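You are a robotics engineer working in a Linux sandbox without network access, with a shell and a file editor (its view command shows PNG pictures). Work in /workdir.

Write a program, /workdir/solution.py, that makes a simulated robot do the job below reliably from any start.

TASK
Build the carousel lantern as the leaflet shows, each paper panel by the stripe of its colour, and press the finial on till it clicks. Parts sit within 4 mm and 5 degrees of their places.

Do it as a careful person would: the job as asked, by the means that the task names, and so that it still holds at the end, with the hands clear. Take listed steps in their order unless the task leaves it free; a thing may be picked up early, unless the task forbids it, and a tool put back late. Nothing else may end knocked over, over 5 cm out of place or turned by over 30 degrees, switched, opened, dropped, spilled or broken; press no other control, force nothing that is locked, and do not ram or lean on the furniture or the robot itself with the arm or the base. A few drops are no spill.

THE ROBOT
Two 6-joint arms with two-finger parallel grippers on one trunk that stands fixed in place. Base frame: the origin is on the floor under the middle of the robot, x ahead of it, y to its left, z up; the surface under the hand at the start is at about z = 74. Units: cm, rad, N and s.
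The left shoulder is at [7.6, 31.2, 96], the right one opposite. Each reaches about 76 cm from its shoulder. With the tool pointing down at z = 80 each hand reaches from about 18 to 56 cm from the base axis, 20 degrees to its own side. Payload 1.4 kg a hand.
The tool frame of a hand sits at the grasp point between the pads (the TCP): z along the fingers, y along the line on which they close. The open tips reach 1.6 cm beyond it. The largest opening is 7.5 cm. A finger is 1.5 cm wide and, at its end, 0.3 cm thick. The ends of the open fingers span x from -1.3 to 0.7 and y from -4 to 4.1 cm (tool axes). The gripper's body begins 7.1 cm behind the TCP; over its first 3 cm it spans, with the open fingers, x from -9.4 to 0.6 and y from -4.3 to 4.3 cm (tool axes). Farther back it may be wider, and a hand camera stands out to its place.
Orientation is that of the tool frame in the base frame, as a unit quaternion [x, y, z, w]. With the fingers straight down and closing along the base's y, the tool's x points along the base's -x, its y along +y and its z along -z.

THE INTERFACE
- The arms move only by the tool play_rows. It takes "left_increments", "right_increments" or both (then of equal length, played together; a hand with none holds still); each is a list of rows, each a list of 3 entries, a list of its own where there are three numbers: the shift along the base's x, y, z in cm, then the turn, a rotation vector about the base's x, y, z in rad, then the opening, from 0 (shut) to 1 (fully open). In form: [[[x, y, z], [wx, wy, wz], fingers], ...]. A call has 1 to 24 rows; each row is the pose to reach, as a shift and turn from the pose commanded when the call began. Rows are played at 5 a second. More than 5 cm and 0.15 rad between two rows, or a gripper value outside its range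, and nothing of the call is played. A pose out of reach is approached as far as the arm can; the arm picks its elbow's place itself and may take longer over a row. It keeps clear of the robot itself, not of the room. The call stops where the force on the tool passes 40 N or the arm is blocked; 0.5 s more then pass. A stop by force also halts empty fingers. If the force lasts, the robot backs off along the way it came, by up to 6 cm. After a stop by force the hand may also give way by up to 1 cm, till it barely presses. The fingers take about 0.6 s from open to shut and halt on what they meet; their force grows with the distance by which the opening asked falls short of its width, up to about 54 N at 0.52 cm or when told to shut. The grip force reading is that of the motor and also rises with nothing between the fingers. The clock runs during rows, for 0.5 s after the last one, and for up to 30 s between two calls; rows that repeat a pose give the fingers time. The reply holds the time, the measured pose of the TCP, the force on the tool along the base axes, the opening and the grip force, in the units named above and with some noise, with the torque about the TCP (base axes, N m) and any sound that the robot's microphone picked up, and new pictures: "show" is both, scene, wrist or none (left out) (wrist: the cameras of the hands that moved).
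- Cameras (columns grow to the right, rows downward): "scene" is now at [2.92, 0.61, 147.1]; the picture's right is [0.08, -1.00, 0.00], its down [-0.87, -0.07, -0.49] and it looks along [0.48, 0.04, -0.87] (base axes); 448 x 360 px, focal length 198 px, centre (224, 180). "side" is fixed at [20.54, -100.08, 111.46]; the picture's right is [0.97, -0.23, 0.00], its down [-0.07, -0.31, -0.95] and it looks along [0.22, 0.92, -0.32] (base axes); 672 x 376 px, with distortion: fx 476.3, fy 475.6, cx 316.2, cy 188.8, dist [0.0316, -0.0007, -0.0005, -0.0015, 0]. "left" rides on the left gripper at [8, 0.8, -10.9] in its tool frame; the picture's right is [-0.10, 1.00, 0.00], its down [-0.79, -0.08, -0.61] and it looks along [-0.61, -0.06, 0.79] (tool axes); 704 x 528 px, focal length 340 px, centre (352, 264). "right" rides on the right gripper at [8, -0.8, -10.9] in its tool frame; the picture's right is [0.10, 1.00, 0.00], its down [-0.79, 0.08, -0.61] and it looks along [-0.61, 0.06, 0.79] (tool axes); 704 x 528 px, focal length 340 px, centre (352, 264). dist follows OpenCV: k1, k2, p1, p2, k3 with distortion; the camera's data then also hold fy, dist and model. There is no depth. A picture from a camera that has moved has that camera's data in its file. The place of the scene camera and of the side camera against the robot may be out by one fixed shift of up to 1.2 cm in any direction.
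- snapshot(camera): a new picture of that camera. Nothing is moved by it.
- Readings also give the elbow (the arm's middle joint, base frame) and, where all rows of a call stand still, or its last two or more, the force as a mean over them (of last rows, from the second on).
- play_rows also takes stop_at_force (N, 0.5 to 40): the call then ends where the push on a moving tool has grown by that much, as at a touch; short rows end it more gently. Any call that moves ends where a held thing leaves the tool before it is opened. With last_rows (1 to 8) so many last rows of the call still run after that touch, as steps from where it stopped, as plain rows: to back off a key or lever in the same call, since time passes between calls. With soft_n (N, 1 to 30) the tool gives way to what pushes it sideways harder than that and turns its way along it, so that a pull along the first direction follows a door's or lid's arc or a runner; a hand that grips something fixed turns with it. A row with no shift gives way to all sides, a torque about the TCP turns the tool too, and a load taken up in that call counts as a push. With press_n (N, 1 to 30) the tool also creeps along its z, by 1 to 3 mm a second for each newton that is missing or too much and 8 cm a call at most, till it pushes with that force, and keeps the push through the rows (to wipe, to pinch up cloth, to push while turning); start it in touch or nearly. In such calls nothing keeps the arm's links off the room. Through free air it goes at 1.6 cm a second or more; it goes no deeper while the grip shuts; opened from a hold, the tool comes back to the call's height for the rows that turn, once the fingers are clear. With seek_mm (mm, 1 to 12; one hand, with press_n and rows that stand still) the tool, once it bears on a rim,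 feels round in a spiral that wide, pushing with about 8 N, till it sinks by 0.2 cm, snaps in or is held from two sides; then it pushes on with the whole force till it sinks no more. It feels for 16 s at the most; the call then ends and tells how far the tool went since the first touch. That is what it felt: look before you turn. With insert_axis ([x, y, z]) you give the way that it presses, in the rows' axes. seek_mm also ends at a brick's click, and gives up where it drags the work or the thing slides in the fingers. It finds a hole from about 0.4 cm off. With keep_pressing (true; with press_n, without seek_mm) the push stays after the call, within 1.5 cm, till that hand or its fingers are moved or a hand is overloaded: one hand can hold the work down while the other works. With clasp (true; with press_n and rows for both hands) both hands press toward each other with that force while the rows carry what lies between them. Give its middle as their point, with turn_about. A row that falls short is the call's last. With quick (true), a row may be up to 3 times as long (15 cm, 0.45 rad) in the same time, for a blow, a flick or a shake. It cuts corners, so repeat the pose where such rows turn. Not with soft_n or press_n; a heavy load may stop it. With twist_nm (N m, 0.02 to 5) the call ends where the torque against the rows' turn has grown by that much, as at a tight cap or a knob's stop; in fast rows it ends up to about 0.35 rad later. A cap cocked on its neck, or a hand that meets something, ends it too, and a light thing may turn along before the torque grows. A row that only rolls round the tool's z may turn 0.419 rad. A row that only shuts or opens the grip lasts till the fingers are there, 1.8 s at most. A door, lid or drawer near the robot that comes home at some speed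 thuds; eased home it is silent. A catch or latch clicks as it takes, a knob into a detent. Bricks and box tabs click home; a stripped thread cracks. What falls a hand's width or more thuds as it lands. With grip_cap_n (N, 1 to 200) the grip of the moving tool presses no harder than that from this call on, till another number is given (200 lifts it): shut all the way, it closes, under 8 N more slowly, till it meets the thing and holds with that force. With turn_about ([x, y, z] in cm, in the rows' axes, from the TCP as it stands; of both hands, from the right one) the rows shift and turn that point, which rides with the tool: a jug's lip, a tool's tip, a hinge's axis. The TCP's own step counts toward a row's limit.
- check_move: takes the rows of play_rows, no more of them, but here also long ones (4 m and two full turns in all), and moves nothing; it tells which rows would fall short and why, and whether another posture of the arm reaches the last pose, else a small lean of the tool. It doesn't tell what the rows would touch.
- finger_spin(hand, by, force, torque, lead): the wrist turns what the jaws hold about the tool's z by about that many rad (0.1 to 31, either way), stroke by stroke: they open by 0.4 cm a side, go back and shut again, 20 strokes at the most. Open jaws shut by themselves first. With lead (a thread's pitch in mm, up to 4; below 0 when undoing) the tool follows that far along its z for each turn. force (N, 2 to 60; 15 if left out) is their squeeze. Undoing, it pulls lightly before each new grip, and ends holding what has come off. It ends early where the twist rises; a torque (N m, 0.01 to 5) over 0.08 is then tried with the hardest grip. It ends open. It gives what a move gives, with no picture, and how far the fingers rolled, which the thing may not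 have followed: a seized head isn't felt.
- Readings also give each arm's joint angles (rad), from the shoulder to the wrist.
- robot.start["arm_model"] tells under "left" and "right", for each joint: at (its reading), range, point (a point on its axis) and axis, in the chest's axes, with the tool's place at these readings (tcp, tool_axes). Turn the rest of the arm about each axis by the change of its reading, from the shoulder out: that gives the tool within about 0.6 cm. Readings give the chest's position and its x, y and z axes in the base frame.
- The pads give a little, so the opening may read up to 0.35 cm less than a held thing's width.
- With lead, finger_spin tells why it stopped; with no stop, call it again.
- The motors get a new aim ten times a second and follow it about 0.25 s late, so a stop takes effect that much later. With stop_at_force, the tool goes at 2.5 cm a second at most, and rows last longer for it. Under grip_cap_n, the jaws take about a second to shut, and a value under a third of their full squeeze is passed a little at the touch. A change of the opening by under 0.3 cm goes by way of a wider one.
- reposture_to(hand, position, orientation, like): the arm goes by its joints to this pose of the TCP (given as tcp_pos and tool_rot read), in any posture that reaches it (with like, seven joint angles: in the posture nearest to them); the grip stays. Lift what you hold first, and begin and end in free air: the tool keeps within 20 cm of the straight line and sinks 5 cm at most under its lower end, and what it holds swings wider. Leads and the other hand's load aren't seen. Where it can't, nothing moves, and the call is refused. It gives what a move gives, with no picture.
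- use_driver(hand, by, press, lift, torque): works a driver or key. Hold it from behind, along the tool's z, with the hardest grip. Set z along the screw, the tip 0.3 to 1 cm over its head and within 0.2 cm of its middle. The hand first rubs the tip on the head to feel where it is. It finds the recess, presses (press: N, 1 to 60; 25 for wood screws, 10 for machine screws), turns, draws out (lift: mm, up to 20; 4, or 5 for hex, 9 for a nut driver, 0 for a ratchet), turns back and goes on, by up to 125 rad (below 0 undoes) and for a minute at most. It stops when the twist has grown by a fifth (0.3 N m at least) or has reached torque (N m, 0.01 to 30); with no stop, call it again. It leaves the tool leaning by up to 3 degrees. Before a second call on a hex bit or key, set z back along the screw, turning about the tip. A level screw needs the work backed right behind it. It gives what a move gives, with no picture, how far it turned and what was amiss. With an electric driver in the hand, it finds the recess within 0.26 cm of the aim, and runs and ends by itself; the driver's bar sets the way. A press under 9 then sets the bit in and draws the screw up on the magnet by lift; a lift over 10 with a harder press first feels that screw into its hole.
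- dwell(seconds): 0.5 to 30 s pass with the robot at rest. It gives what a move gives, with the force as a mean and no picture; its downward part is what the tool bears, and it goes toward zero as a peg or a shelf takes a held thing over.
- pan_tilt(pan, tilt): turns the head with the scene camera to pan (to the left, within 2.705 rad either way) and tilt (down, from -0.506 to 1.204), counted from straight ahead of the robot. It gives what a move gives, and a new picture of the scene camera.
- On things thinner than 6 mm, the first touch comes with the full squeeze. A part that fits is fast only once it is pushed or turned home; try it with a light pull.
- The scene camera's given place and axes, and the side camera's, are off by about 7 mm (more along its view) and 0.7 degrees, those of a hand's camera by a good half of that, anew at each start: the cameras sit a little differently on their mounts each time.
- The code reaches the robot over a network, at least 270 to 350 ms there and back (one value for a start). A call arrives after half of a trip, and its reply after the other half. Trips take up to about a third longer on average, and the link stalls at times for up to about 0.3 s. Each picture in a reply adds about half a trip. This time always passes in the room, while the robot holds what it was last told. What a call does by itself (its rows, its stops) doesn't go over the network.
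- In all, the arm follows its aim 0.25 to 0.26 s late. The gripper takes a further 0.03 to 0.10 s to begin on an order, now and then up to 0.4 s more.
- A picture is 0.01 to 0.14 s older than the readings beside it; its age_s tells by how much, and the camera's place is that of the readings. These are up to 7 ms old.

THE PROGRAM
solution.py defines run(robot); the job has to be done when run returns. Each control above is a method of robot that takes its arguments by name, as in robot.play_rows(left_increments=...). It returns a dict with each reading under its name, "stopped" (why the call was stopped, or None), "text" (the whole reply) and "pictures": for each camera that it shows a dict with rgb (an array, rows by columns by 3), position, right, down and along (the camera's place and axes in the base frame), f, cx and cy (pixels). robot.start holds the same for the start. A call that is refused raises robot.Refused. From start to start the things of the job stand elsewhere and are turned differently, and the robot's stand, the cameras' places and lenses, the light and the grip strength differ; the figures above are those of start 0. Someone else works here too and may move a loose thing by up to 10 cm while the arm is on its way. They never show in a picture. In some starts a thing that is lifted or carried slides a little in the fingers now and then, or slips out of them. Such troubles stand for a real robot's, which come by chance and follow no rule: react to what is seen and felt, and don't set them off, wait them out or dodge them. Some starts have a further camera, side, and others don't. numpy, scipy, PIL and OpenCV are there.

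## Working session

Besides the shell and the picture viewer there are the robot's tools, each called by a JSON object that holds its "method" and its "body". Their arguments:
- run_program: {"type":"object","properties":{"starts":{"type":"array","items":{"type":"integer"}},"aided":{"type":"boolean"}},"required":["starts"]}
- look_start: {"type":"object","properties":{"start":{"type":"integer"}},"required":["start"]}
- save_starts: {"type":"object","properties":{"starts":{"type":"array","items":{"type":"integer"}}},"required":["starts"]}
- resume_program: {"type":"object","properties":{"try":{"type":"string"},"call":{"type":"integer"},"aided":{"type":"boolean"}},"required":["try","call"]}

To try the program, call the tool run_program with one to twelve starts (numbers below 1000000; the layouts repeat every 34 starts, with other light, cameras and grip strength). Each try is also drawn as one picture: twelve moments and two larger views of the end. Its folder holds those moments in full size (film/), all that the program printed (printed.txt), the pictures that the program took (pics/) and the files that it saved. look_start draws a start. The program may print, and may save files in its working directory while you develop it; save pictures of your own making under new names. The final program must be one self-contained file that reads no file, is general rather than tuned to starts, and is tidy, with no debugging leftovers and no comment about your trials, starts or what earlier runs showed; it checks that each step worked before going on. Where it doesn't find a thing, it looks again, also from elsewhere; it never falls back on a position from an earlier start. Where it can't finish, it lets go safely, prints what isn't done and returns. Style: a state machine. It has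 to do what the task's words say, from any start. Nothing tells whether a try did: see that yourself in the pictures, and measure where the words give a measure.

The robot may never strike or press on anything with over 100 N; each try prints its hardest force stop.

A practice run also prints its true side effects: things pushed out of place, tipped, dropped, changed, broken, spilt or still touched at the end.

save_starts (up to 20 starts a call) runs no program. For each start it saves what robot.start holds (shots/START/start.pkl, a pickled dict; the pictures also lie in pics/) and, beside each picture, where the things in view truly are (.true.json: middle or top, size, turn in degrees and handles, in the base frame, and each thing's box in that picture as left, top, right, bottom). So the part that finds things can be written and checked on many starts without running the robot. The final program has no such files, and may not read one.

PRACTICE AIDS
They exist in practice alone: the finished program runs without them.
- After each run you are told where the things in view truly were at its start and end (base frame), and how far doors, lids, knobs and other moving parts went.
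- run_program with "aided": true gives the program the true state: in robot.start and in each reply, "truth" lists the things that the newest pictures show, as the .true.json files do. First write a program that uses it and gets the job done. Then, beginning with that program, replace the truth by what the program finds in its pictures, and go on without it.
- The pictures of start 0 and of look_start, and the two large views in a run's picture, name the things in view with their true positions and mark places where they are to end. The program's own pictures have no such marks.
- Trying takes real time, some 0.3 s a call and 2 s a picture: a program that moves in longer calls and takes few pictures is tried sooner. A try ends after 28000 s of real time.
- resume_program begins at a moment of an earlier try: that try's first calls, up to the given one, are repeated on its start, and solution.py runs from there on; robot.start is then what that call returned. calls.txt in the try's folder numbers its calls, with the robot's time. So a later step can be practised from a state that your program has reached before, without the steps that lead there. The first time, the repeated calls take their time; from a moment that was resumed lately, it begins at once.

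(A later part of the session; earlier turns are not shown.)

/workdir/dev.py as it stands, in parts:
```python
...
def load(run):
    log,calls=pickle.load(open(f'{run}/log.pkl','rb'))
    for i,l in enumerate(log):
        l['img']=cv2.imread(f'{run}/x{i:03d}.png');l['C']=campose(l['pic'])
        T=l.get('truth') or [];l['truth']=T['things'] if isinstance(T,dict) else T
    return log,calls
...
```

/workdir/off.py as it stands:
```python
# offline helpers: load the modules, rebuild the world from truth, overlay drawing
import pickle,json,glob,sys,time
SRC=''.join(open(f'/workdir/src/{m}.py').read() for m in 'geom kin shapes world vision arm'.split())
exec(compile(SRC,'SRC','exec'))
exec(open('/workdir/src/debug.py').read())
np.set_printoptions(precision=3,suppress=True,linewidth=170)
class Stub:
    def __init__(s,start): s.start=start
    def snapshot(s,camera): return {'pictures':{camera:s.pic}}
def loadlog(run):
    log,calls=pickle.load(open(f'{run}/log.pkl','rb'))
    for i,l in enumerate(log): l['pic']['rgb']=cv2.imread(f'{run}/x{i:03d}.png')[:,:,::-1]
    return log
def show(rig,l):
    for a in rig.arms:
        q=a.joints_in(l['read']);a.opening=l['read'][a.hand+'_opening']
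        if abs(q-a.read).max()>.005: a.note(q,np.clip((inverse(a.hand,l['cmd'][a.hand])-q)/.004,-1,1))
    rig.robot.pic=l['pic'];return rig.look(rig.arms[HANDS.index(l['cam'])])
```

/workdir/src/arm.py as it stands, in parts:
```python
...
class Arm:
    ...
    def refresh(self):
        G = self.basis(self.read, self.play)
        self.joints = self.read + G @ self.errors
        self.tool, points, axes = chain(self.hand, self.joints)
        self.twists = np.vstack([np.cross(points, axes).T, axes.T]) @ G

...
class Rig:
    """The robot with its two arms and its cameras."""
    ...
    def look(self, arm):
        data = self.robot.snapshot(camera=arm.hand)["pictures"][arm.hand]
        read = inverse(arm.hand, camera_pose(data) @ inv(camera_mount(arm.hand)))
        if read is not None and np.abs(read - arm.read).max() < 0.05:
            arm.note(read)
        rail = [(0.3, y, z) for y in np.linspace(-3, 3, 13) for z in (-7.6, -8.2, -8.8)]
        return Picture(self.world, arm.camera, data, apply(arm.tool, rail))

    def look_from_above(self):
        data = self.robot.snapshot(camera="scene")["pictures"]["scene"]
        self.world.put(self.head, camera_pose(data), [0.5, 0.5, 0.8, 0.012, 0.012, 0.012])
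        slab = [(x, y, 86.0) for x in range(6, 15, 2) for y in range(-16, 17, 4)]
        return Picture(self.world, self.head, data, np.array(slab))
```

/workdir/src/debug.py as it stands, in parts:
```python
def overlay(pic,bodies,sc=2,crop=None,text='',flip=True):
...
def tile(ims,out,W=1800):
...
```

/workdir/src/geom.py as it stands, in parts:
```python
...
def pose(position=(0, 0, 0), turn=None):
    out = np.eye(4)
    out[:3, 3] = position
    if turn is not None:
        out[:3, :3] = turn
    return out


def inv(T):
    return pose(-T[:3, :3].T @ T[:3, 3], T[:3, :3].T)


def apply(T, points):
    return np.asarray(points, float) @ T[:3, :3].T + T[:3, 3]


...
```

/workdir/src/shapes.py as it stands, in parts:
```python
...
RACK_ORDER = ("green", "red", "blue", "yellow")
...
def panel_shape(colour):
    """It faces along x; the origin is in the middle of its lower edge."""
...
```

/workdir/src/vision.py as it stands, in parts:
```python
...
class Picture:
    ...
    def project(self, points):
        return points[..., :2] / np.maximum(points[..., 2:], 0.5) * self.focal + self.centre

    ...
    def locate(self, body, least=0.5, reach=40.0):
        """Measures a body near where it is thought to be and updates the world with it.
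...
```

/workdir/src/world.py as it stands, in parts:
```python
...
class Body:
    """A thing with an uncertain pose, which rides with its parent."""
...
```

```bash
cd /workdir && d=$(ls -d runs/* | tail -1); echo $d; cut -c1-110 $d/log.txt | sed 's/  */ /g' | head -230
```

```text
runs/009_start0
 9 PIC 1 scene call 4
 15 NOTE call 5 play_rows ["left hand out of reach, approached as far as the arm can: row 12 (row 12: the ar
 15 travel left 3 gap 3.06 err [-168.82 455.22 416.37] False
 15 no view
 24 travel left 3 gap 2.98 err [ 2.42 -2.02 -0.18] True
 24 PIC 2 left call 8
 24 see base 0.89 mm [ -7.32 5.26 -11.07] deg [ 0.08 1.82 -1.06]
 28 travel left 2 gap 2.95 err [ 2.27 -1.77 8.12] True
 28 PIC 3 left call 10
 28 see base 0.97 mm [-1.2 1.25 0.23] deg [ 0.16 0.39 -0.12]
 33 travel left 2 gap 3.43 err [ 0.58 -1.33 0.22] True
 38 travel right 2 gap 4.67 err [-2.74 0.67 -4.71] True
 38 PIC 4 right call 13
 38 see base 0.96 mm [ 7.97 23. 0.15] deg [ 1.94 -3.46 2.83]
 42 travel right 2 gap 4.27 err [2.6 0.72 3.35] True
 42 PIC 5 right call 15
 42 see base 0.85 mm [-1.45 -0.9 -1.26] deg [-0.46 -0.17 0.07]
 46 travel right 2 gap 4.62 err [ 1.15 -0.04 -1.01] True
 46 PIC 6 right call 17
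 46 see base 0.97 mm [2.15 0.73 1.98] deg [ 0.05 -0.34 -0.01]
 50 travel right 2 gap 3.43 err [ 0.31 -0.54 2.72] True
 54 travel right 2 gap 4.06 err [-2.45 -3.46 -4.03] True
 54 PIC 7 right call 20
 54 see base 0.98 mm [-2.44 7.99 -0.14] deg [1.03 0.03 0.19]
 54 see rack 0.76 mm [ 0.21 1.5 -1.7 ] deg [-0.34 -0.03 -0.52]
 54 see post0 0.90 mm [ 2.13 -1.11 -0.3 ] deg [-0.05 -0.16 1.43]
 54 see post1 0.48 mm [ 0.39 -0.31 0.1 ] deg [-0.14 -0.12 0.34]
 54 see post2 0.42 mm [-0. -0. -0.] deg [ 0. 0. -0.]
 54 see post3 0.31 mm [-0. 0. -0.] deg [ 0. 0. -0.]
 54 see green 0.83 mm [ 1.46 -1.03 -0.04] deg [0. 1.27 0.87]
 54 see red 0.81 mm [-0.32 0.04 -0.04] deg [ 0.01 1.04 -0.21]
 54 see blue 0.52 mm [-0.05 -0. -0.03] deg [-0.01 -0.45 0.11]
 54 see yellow 0.65 mm [-0.1 0. -0.05] deg [-0.01 -1. 0.06]
 54 see spindle 0.54 mm [ 0.08 -0.06 0.46] deg [0.16 0.08 0. ]
 58 travel right 2 gap 3.46 err [-3.91 0.28 -2.43] True
 58 PIC 8 right call 22
 58 see rack 0.75 mm [0.4 0.72 0.74] deg [ 0.08 -0.15 0.12]
 58 see post0 0.38 mm [-0. -0. -0.] deg [-0. 0. 0.]
 58 see post1 0.85 mm [-0.94 -0.64 0.09] deg [-0.01 0.07 -0.31]
 58 see post2 0.95 mm [-0.67 0.32 -0.07] deg [-0.04 -0.01 -0.26]
 58 see post3 0.89 mm [-0.48 0.41 -0.02] deg [-0.17 -0.14 0.53]
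 58 see green 0.16 mm [0. 0. 0.] deg [ 0. 0. -0.]
 58 see red 0.57 mm [ 0.13 -0.06 -0.02] deg [-0. -0. -0.15]
 58 see blue 0.67 mm [ 0.12 0.02 -0.04] deg [-0.01 -0.41 -0.21]
 58 see yellow 0.79 mm [-0.62 0. -0.14] deg [0.02 0.78 0.14]
 58 see spindle 0.19 mm [0. 0. 0.] deg [-0. -0. 0.]
 62 travel right 2 gap 3.06 err [0.83 0.54 2.71] True
 62 PIC 9 right call 24
 62 see rack 0.61 mm [-0.42 2.02 0.7 ] deg [ 0.2 -0.03 0.09]
 62 see post0 0.38 mm [-0. 0. 0.] deg [-0. -0. -0.]
 62 see post1 0.92 mm [0.24 0.08 0.04] deg [ 0.1 0.17 -0.09]
 62 see post2 0.92 mm [ 0.01 -0.51 0.12] deg [ 0.17 -0.05 -0.28]
 62 see post3 0.96 mm [-0.11 -0.48 0.05] deg [ 0.22 -0.11 -0.33]
 62 see red 0.31 mm [-0. -0. 0.] deg [ 0. -0. -0.]
 62 see blue 0.62 mm [-0.42 -0.57 -0.15] deg [ 0.01 -0.04 0.21]
 62 see yellow 0.35 mm [ 0. 0. -0.] deg [-0. 0. 0.]
 62 see spindle 0.73 mm [-0.04 0.03 0.01] deg [-0.05 -0.04 -0. ]
 66 travel right 3 gap 2.72 err [2.51 0.86 1.44] True
 66 PIC 10 right call 26
 66 see rack 0.84 mm [-1.37 -1.98 -4.59] deg [-0.47 0.25 0.03]
 66 see spindle 0.82 mm [0.82 0.08 0.4 ] deg [-0.11 0.08 0.06]
 72 travel right 3 gap 3.99 err [-4.61 0.4 -5.96] True
 72 PIC 11 right call 28
 72 see base 0.38 mm [-0. -0. 0.] deg [ 0. -0. -0.]
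 72 see carousel 0.14 mm [-0. 0. 0.] deg [ 0. -0. 0.]
 76 travel right 2 gap 3.11 err [ 1.33 -0.34 1.91] True
 76 PIC 12 right call 30
 76 see base 0.34 mm [ 0. -0. -0.] deg [0. 0. 0.]
 76 see carousel 0.66 mm [ -6.98 -12.2 1.65] deg [-0.63 0.86 -0.29]
 82 travel right 2 gap 3.63 err [-0.26 -1.64 1.6 ] True
 82 PIC 13 right call 32
 82 see base 0.74 mm [-6.29 0.14 -2.4 ] deg [0.12 0.92 0.19]
 82 see frame 0.24 mm [0. 0. 0.] deg [0. 0. 0.]
 86 travel right 2 gap 2.28 err [-3.64 2.92 -5.84] True
 86 PIC 14 right call 34
 86 see base 0.33 mm [0. 0. 0.] deg [-0. 0. 0.]
 86 see frame 0.44 mm [ 0. -0. -0.] deg [ 0. -0. -0.]
 92 travel right 4 gap 3.04 err [-2.35 -0.4 -3.52] True
 92 PIC 15 right call 36
 92 see base 0.96 mm [ 1.64 -3.33 -1.18] deg [ 0.08 -0.86 -0.19]
 97 travel right 2 gap 2.65 err [2.23 0.37 1.31] True
 97 PIC 16 right call 38
 97 see base 0.98 mm [-2.44 1.78 2.63] deg [ 0. 0.18 -0.08]
 97 see finial 0.46 mm [ 0.22 -0.54 -0.03] deg [ 0.03 0.02 -0. ]
 101 travel right 2 gap 3.43 err [0.67 1.37 4.02] True
 104 travel left 2 gap 4.35 err [ 8.26 -3.36 0.76] True
 104 PIC 17 left call 41
 104 see base 0.75 mm [-4.82 -0.52 -6.25] deg [ 0.29 0.32 -0.29]
 104 see rack 0.78 mm [ 0.03 -0.19 -0.22] deg [ 0.02 -0.04 0.09]
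 104 see post0 0.40 mm [-0. -0. -0.] deg [-0. 0. 0.]
 104 see post1 0.49 mm [-0.11 -0.44 -0.11] deg [-0.18 0.08 0.03]
 104 see post2 0.86 mm [-0.27 -0.6 0.34] deg [ 0.21 -0.1 0.14]
 104 see post3 0.97 mm [-0.24 -0.43 0.12] deg [ 0.09 -0.07 -0.06]
 104 see green 0.69 mm [-0.58 -1.32 0.03] deg [ 0.17 -0.21 -0.1 ]
 104 see red 0.73 mm [-0.56 -1.38 0.44] deg [-0.2 0.29 0.17]
 104 see blue 0.41 mm [0. 0. 0.] deg [-0. 0. 0.]
 104 see yellow 0.32 mm [ 0. 0. -0.] deg [ 0. -0. 0.]
 104 see spindle 0.25 mm [-0. -0. 0.] deg [ 0. -0. -0.]
 107 travel left 2 gap 3.78 err [ 1.41 -1.21 1.85] True
 107 PIC 18 left call 43
 107 see base 0.72 mm [-3.14 0.29 -3.05] deg [ 0.21 0.19 -0.16]
 107 see rack 0.74 mm [-0.3 0.3 0.1] deg [-0.01 -0.02 0.03]
 107 see post0 0.39 mm [-0. -0. 0.] deg [-0. -0. -0.]
 107 see post1 0.53 mm [ 0.02 -0.31 -0.26] deg [-0.11 0.03 0.06]
 107 see post2 0.98 mm [-0.02 -0.24 0.02] deg [ 0.03 -0.01 -0.06]
 107 see post3 0.95 mm [-0.01 -0.05 0.11] deg [ 0.01 -0.01 -0.13]
 107 see green 0.62 mm [-0.16 0.1 0.02] deg [ 0.03 -0.02 -0.02]
 107 see red 0.70 mm [-0.04 -0.06 0.14] deg [ 0.04 -0.02 0.01]
 107 see blue 0.44 mm [-0. 0. 0.] deg [-0. -0. 0.]
 107 see yellow 0.30 mm [ 0. -0. -0.] deg [-0. 0. -0.]
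 111 travel left 2 gap 2.06 err [ 0.99 1.34 -0.54] True
 111 PIC 19 left call 45
 111 see base 0.93 mm [-2.84 -1.54 -0.37] deg [-0.08 0.1 -0.2 ]
 111 see rack 0.73 mm [-0.2 0.12 0.07] deg [-0.01 0.02 0.04]
 111 see post0 0.47 mm [ 0.12 0.25 -0.04] deg [ 0.02 -0.01 0.08]
 111 see post1 0.41 mm [0. 0. 0.] deg [-0. 0. 0.]
 111 see post2 0.66 mm [ 0.01 -0.21 0.01] deg [ 0.04 -0.02 0. ]
 111 see post3 0.97 mm [-0.01 -0.1 -0.04] deg [-0.02 0.02 -0.08]
 111 see green 0.50 mm [-0.13 0.04 -0.27] deg [-0.03 0.01 0.01]
 111 see red 0.70 mm [ 0.04 -0.02 -0.15] deg [-0. 0.03 -0. ]
 111 see blue 0.40 mm [-0. 0. 0.] deg [-0. -0. 0.]
 111 see yellow 0.07 mm [-0. 0. 0.] deg [-0. -0. -0.]
 118 travel left 4 gap 3.00 err [-0.6 -0.96 0.84] True
 118 PIC 20 left call 47
 118 see rack 0.80 mm [ 1.05 2.39 -0.41] deg [0.19 0.05 0.2 ]
 118 see light1 0.93 mm [-0.65 2.17 0.62] deg [ 0.02 0.03 -0.02]
 125 travel left 3 gap 1.26 err [1.43 0.46 3.08] True
 125 PIC 21 left call 50
 125 see rack 0.73 mm [-1.35 2.39 -1.61] deg [0.33 0.3 0.08]
 125 see post0 0.47 mm [ 0.02 -0.13 -0.07] deg [ 0.01 -0.01 -0.05]
 128 settle mm [0.29 0.13 0.2 ] deg [ 0.22 -0.41 -0.11]
 128 PIC 22 left call 52
 128 see rack 0.66 mm [-0.71 0.28 -0.44] deg [ 0.05 0.08 -0.07]
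 128 see post0 0.32 mm [-0. 0. -0.] deg [-0. -0. 0.]
 128 settle mm [-0.36 0.96 0.32] deg [ 0.2 -0.36 -0.11]
 130 settle mm [-0.25 0.52 0.41] deg [ 0.28 -0.33 -0.24]
 132 grip 1.75 53.30
 132 PIC 23 left call 55
 132 see post0 0.88 mm [-0.77 -2.65 1.13] deg [-1.95 0.19 -0.18]
 135 PIC 24 left call 57
 135 see post0 0.86 mm [-0.05 0.07 0.05] deg [ 0.03 -0.12 -0. ]
 135 held [-0.06 -0.08 0.19 -0.02 -0.01 0.01]
 139 travel left 2 gap 3.35 err [-1.7 -0.3 2.35] True
 139 PIC 25 left call 59
 139 see base 0.96 mm [-0.18 -0.49 1.43] deg [-0.17 -0.03 0.13]
 139 see post0 0.89 mm [-0.01 0.06 0.02] deg [ 0.03 -0.04 -0.08]
 145 travel right 3 gap 2.30 err [-0.37 -1.02 -1.26] True
 145 PIC 26 right call 61
 145 see base 0.87 mm [5.81 5.44 7.3 ] deg [ 0.49 -0.86 0.21]
 145 see post0 0.76 mm [-1.82 0.87 -1.17] deg [ 0.16 -0.25 -0.33]
 150 travel right 3 gap 2.56 err [ 2.86 -0.5 2.83] True
 150 PIC 27 right call 63
 150 see post0 0.93 mm [0.87 1.71 2.81] deg [ 0.37 -0.15 0.05]
 152 travel right 2 gap 3.80 err [0.46 1.43 1.79] True
 152 PIC 28 right call 65
 152 see base 0.74 mm [-0.08 -2. -1.05] deg [-0.27 0.02 -0.09]
 152 see post0 0.91 mm [-0.29 -0.24 0.04] deg [-0.01 0.01 -0.02]
 155 PIC 29 left call 67
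 155 see base 0.95 mm [-0.61 0.44 -0.46] deg [ 0.07 -0. 0.1 ]
 155 see post0 0.82 mm [ 0.02 0.04 -0.01] deg [ 0.02 0.01 -0. ]
 155 PIC 30 right call 68
 155 see base 0.75 mm [-0.12 -0.09 -0. ] deg [ 0.01 0.01 -0. ]
 155 see post0 0.76 mm [-0.37 -0.21 0.28] deg [-0. 0.01 -0.09]
 155 doubt mm [0.1 0.08 0.11 0.01 0.01 0.04]
 155 settle mm [ 1.26 -0.66 3.8 ] deg [-0.22 -0.86 -0.01]
 158 settle mm [ 0.03 -0.04 -0.99] deg [ 0.05 -0.47 0.35]
 158 PIC 31 left call 70
 158 see base 0.94 mm [-0.14 -0.23 0.24] deg [-0.02 -0.03 0.01]
 158 see post0 0.77 mm [ 0.01 0.04 -0.01] deg [0.02 0.01 0.01]
 158 PIC 32 right call 71
 158 see base 0.79 mm [-0.07 -0.09 0.07] deg [ 0.01 -0. 0. ]
 158 see post0 0.85 mm [-0.2 -0.03 0.16] deg [-0. 0.01 -0.01]
 158 doubt mm [0.09 0.08 0.1 0.01 0.01 0.04]
 158 settle mm [ 0.01 0.44 -0.85] deg [ 0.07 -0.44 0.37]
 160 settle mm [ 0.19 -0.26 -1.18] deg [-0.07 -0.45 0.69]
 162 settle mm [ 0.2 0.08 -1.1 ] deg [ 0.04 -0.45 0.47]
 163 settle mm [ 0.16 0.06 -1.15] deg [ 0.04 -0.43 0.46]
 165 settle mm [ 0.18 -0.03 -1.13] deg [ 0.03 -0.44 0.45]
 166 settle mm [ 0.33 -0.02 -1.12] deg [ 0.04 -0.46 0.47]
 168 settle mm [ 0.33 -0.03 -1.18] deg [ 0.04 -0.46 0.47]
 169 settle mm [ 0.4 -0.09 -1.13] deg [ 0.04 -0.47 0.47]
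 171 settle mm [ 0.28 0.35 -1.23] deg [ 0.15 -0.44 0.27]
 172 settle mm [ 0.37 -0.48 -1.24] deg [-0.05 -0.46 0.61]
 174 PIC 33 left call 82
 174 see base 0.95 mm [-0.28 -0.09 0.39] deg [ 0.03 -0.04 -0.05]
 174 see post0 0.74 mm [ 0.02 0.01 -0.01] deg [ 0.01 0. -0.03]
 174 PIC 34 right call 83
 174 see base 0.83 mm [-0.11 0.01 0.21] deg [ 0.01 -0.01 0.03]
 174 see post0 0.92 mm [-0.15 0.05 0.12] deg [ 0.01 -0.01 0. ]
 174 doubt mm [0.09 0.08 0.1 0.01 0.01 0.04]
 174 settle mm [ 0.22 1.07 -1.69] deg [ 0.12 -0.38 0.44]
 176 settle mm [ 0.26 0.05 -1.96] deg [-0.1 -0.39 0.85]
 178 settle mm [ 0.16 0.16 -2.02] deg [-0.04 -0.36 0.8 ]
 179 settle mm [ 0.24 0.22 -1.96] deg [-0.04 -0.36 0.8 ]
 180 settle mm [ 0.19 -0.61 -2.08] deg [-0.26 -0.37 1.2 ]
 182 settle mm [ 0.71 -1.06 -1.68] deg [-0.31 -0.45 1.13]
 183 settle mm [ 0.6 -0.28 -1.74] deg [-0.11 -0.43 0.8 ]
 185 settle mm [ 0.6 0.23 -1.78] deg [ 0.04 -0.42 0.57]
 186 settle mm [ 0.61 0.2 -1.8 ] deg [ 0.04 -0.42 0.56]
 188 settle mm [ 0.57 0.27 -1.89] deg [ 0.05 -0.41 0.56]
```

```bash
cd /workdir && grep NOTE runs/009_start0/log.txt; cat >> off.py <<'EOF'
def shape_for(name):
    if name in RACK_ORDER: return panel_shape(name)
    n=name.rstrip('0123456789 ')
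    return globals()[n+'_shape']() if n+'_shape' in globals() else None
def reload(run,n,start=None):
    d=pickle.load(open(f'{run}/p{n:03d}.pkl','rb'));st=d['state']
    rig=Rig(Stub(pickle.load(open('/workdir/shots/0/start.pkl','rb'))));w=rig.world
    B={b.name:b for b in w.nodes if isinstance(b,Body)};B.update({a.hand:a for a in rig.arms})
    for name,par,loc,slot in st['bodies']:
        if name not in B: B[name]=Body(w,name,shape_for(name))
        assert B[name].slots.start==slot
    for name,par,loc,slot in st['bodies']: B[name].parent=B.get(par);B[name].local=loc
    for a,s in zip(rig.arms,st['arms']):
        for k,v in s.items(): setattr(a,k,v)
        a.held=B.get(s['held']);a.refresh()
    w.covariance=st['P'].copy();data=dict(d['data'],rgb=cv2.imread(f'{run}/p{n:03d}.png')[:,:,::-1]);rig.robot.pic=data
    pic=rig.look_from_above() if d['cam']=='scene' else rig.look(B[d['cam']])
    pic.truth=d['truth'];return pic,B
def zoom(pic,P,half,sc,bodies=(),text=''):
    uv=pic.project(apply(inv(pic.camera.pose()),np.array(P)));hx,hy=(half,half) if np.isscalar(half) else half
    c=(max(int(uv[0]-hx),0),max(int(uv[1]-hy),0),int(uv[0]+hx),int(uv[1]+hy));return overlay(pic,bodies,sc,c,text,pic.camera.name!='scene camera')
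EOF
cat > t2.py <<'EOF'
exec(open('off.py').read())
r='runs/009_start0';ims=[]
for n in (26,27,30):
    p,B=reload(r,n);p.locate(B['base']);p.locate(B['post0']);ims.append(zoom(p,apply(B['post0'].pose(),[0,0,-1]),(45,50),6,[B['post0']] if n!=27 else [],str(n)))
p,B=reload(r,10);p.locate(B['rack']);p.locate(B['spindle']);ims.append(zoom(p,apply(B['spindle'].pose(),[0,0,4]),(70,130),3,[B['spindle'],B['rack']]))
p,B=reload(r,16);p.locate(B['base']);p.locate(B['finial'],.2);ims.append(zoom(p,apply(B['finial'].pose(),[0,0,2]),(50,60),5,[B['finial']]))
p,B=reload(r,12);p.locate(B['carousel'],.2);ims.append(zoom(p,apply(B['carousel'].pose(),[0,0,-1]),(125,100),3,[B['carousel']]))
tile(ims,'v/a.png')
EOF
python t2.py
```

```text
   15 NOTE call 5 play_rows ["left hand out of reach, approached as far as the arm can: row 12 (row 12: the arm can't take that pose from this posture; short by 2.9 cm and 0.087 rad)"] None
```

View /workdir/v/a.png

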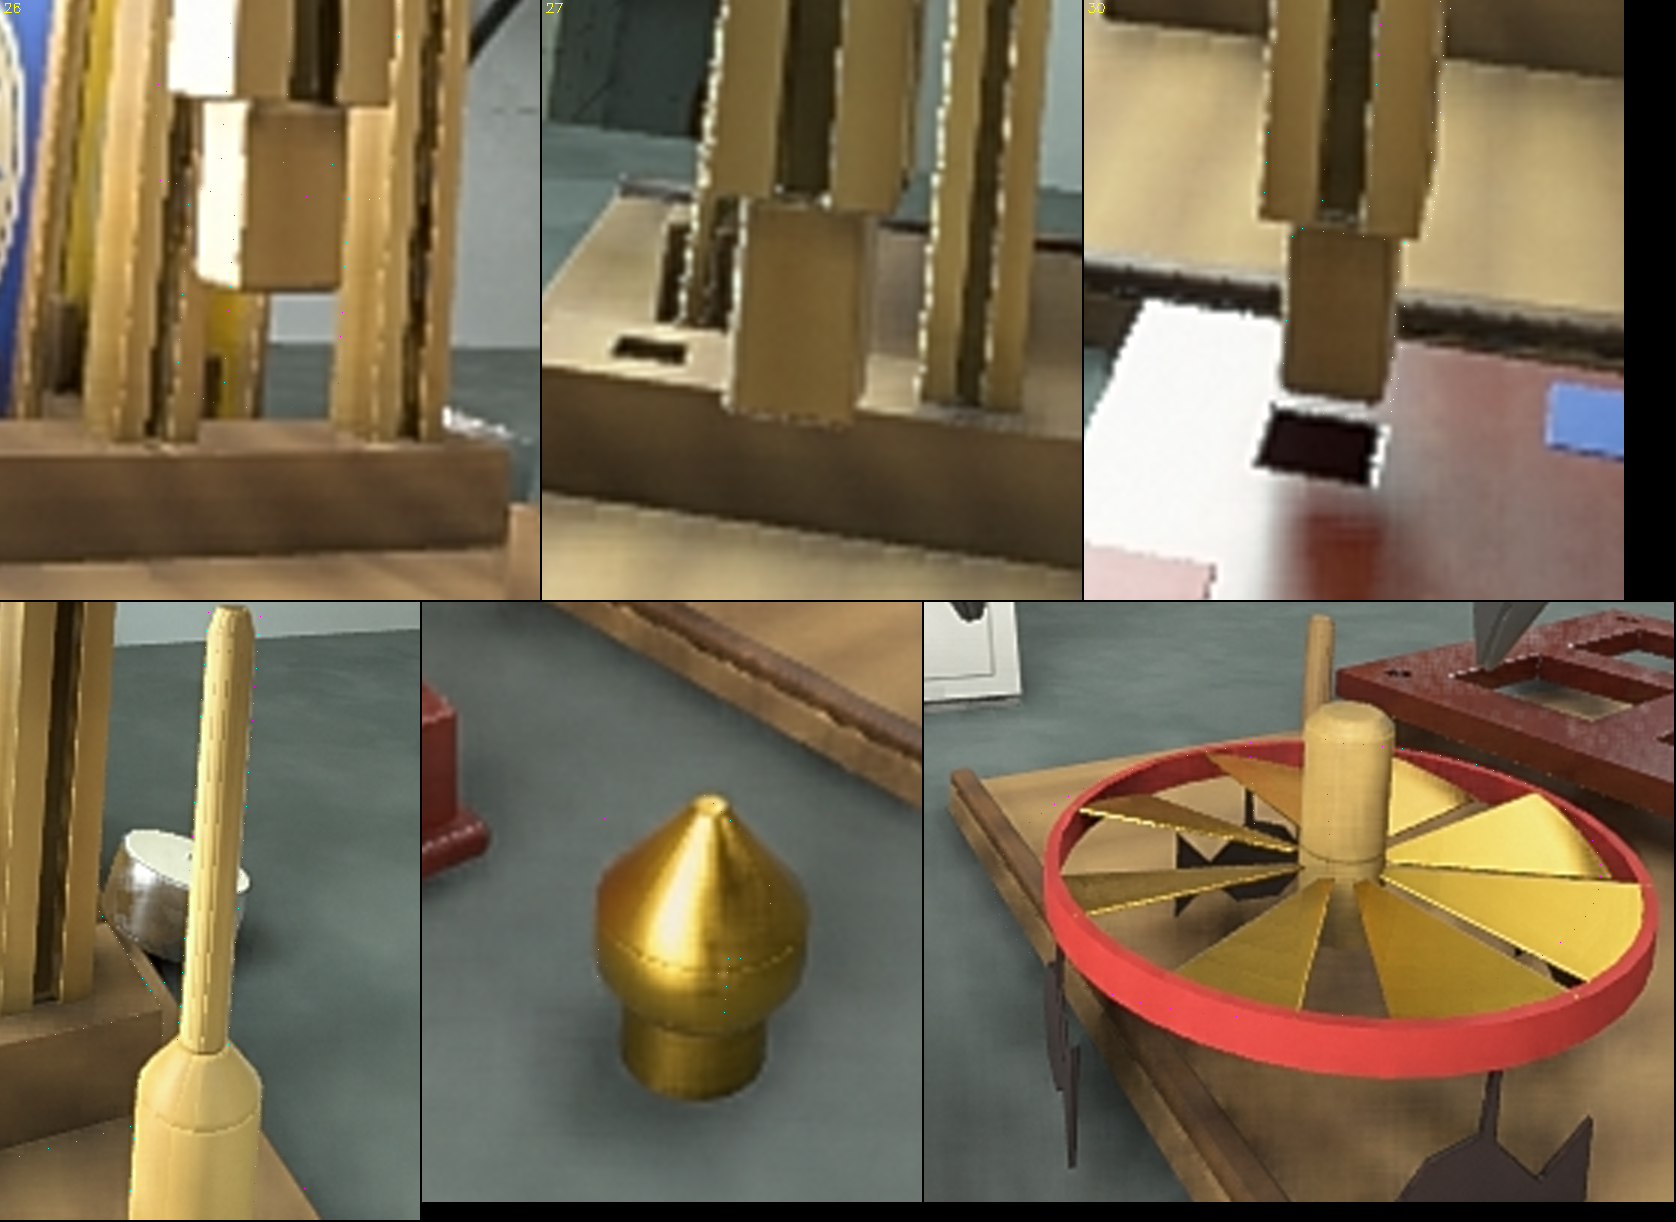

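```bash
cd /workdir && ls -la . src runs && wc -l src/*.py && cat mk.sh
```

```text
.:
total 328
drwxr-xr-x  9 agent agent  4096 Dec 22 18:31 .
drwxr-xr-x 22 root  root   4096 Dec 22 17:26 ..
drwxr-xr-x  2 agent agent  4096 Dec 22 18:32 __pycache__
-rw-r--r--  1 agent agent  1131 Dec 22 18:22 an10.py
-rw-r--r--  1 agent agent 20936 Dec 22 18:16 an5.pkl
-rw-r--r--  1 agent agent  1043 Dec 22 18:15 an5.py
-rw-r--r--  1 agent agent   828 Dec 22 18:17 an6.py
-rw-r--r--  1 agent agent   546 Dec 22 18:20 an7.py
-rw-r--r--  1 agent agent  1775 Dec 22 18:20 an8.py
-rw-r--r--  1 agent agent  1512 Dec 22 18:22 an9.py
-rw-r--r--  1 agent agent 99730 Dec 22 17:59 arm1.pkl
-rw-r--r--  1 agent agent   776 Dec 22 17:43 chk.py
-rw-r--r--  1 agent agent  3478 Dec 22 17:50 dev.py
-rw-r--r--  1 agent agent  1749 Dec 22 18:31 dry.py
-rw-r--r--  1 agent agent   837 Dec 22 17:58 fitarm.py
-rw-r--r--  1 agent agent  1565 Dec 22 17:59 fitarm2.py
-rw-r--r--  1 agent agent  1327 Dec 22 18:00 fitarm3.py
-rw-r--r--  1 agent agent  2916 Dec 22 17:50 fitbase.py
-rw-r--r--  1 agent agent   858 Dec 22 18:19 gridv.py
-rw-r--r--  1 agent agent   884 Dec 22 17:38 kin0.py
-rw-r--r--  1 agent agent     0 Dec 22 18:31 log.txt
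-rwxr-xr-x  1 agent agent   204 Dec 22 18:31 mk.sh
-rw-r--r--  1 agent agent   810 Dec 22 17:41 mos.py
-rw-r--r--  1 agent agent  2293 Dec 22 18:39 off.py
-rw-r--r--  1 agent agent   879 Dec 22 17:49 ortho.py
drwxr-xr-x  2 agent agent  4096 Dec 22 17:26 pics
-rw-r--r--  1 agent agent  1091 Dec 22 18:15 plot.py
-rw-r--r--  1 agent agent  1044 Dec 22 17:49 reach1.py
drwxr-xr-x 12 agent agent  4096 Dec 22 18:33 runs
drwxr-xr-x 36 agent agent  4096 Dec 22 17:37 shots
-rw-r--r--  1 agent agent 66560 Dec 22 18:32 solution.py
drwxr-xr-x  2 agent agent  4096 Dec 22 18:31 src
drwxr-xr-x  3 agent agent  4096 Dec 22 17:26 start0
-rw-r--r--  1 agent agent   668 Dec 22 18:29 t1.py
-rw-r--r--  1 agent agent   678 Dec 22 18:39 t2.py
-rw-r--r--  1 agent agent   612 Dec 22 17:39 tri0.py
-rw-r--r--  1 agent agent   762 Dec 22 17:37 tt.py
drwxr-xr-x  2 agent agent  4096 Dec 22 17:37 v

runs:
total 48
drwxr-xr-x 12 agent agent 4096 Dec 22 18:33 .
drwxr-xr-x  9 agent agent 4096 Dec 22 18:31 ..
drwxr-xr-x  4 agent agent 4096 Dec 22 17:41 003_start0
drwxr-xr-x  4 agent agent 4096 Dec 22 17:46 004_start0
drwxr-xr-x  4 agent agent 4096 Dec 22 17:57 005_start0
drwxr-xr-x  4 agent agent 4096 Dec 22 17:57 005_start10
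drwxr-xr-x  4 agent agent 4096 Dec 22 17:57 005_start2
drwxr-xr-x  4 agent agent 4096 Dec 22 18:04 006_start0
drwxr-xr-x  4 agent agent 4096 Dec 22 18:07 007_start0
drwxr-xr-x  4 agent agent 4096 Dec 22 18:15 008_start0
drwxr-xr-x  4 agent agent 4096 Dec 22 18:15 008_start2
drwxr-xr-x  4 agent agent 4096 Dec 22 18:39 009_start0

src:
total 116
drwxr-xr-x 2 agent agent  4096 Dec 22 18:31 .
drwxr-xr-x 9 agent agent  4096 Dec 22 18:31 ..
-rw-r--r-- 1 agent agent 13925 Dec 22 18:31 arm.py
-rw-r--r-- 1 agent agent  4860 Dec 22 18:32 debug.py
-rw-r--r-- 1 agent agent   807 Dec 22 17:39 ex1.py
-rw-r--r-- 1 agent agent  1614 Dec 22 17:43 ex2.py
-rw-r--r-- 1 agent agent  1181 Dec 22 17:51 ex3.py
-rw-r--r-- 1 agent agent   916 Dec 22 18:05 ex4.py
-rw-r--r-- 1 agent agent  1036 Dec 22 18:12 ex5.py
-rw-r--r-- 1 agent agent  4296 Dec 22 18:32 ex6.py
-rw-r--r-- 1 agent agent  2901 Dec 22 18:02 explore_lib.py
-rw-r--r-- 1 agent agent  2851 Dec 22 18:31 geom.py
-rw-r--r-- 1 agent agent  3634 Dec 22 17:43 kin.py
-rw-r--r-- 1 agent agent  7771 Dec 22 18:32 plan.py
-rw-r--r-- 1 agent agent 10397 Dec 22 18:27 shapes.py
-rw-r--r-- 1 agent agent 12925 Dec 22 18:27 vision.py
-rw-r--r-- 1 agent agent  5901 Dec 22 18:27 world.py
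  289 src/arm.py
   79 src/debug.py
   17 src/ex1.py
   31 src/ex2.py
   22 src/ex3.py
   15 src/ex4.py
   18 src/ex5.py
   67 src/ex6.py
   49 src/explore_lib.py
  122 src/geom.py
   94 src/kin.py
  168 src/plan.py
  251 src/shapes.py
  246 src/vision.py
  140 src/world.py
 1608 total
#!/bin/sh
cd /workdir; cat src/geom.py src/kin.py src/shapes.py src/world.py src/vision.py src/arm.py src/plan.py $(for m in "$@"; do echo src/$m.py; done) > solution.py; python -m py_compile solution.py
```

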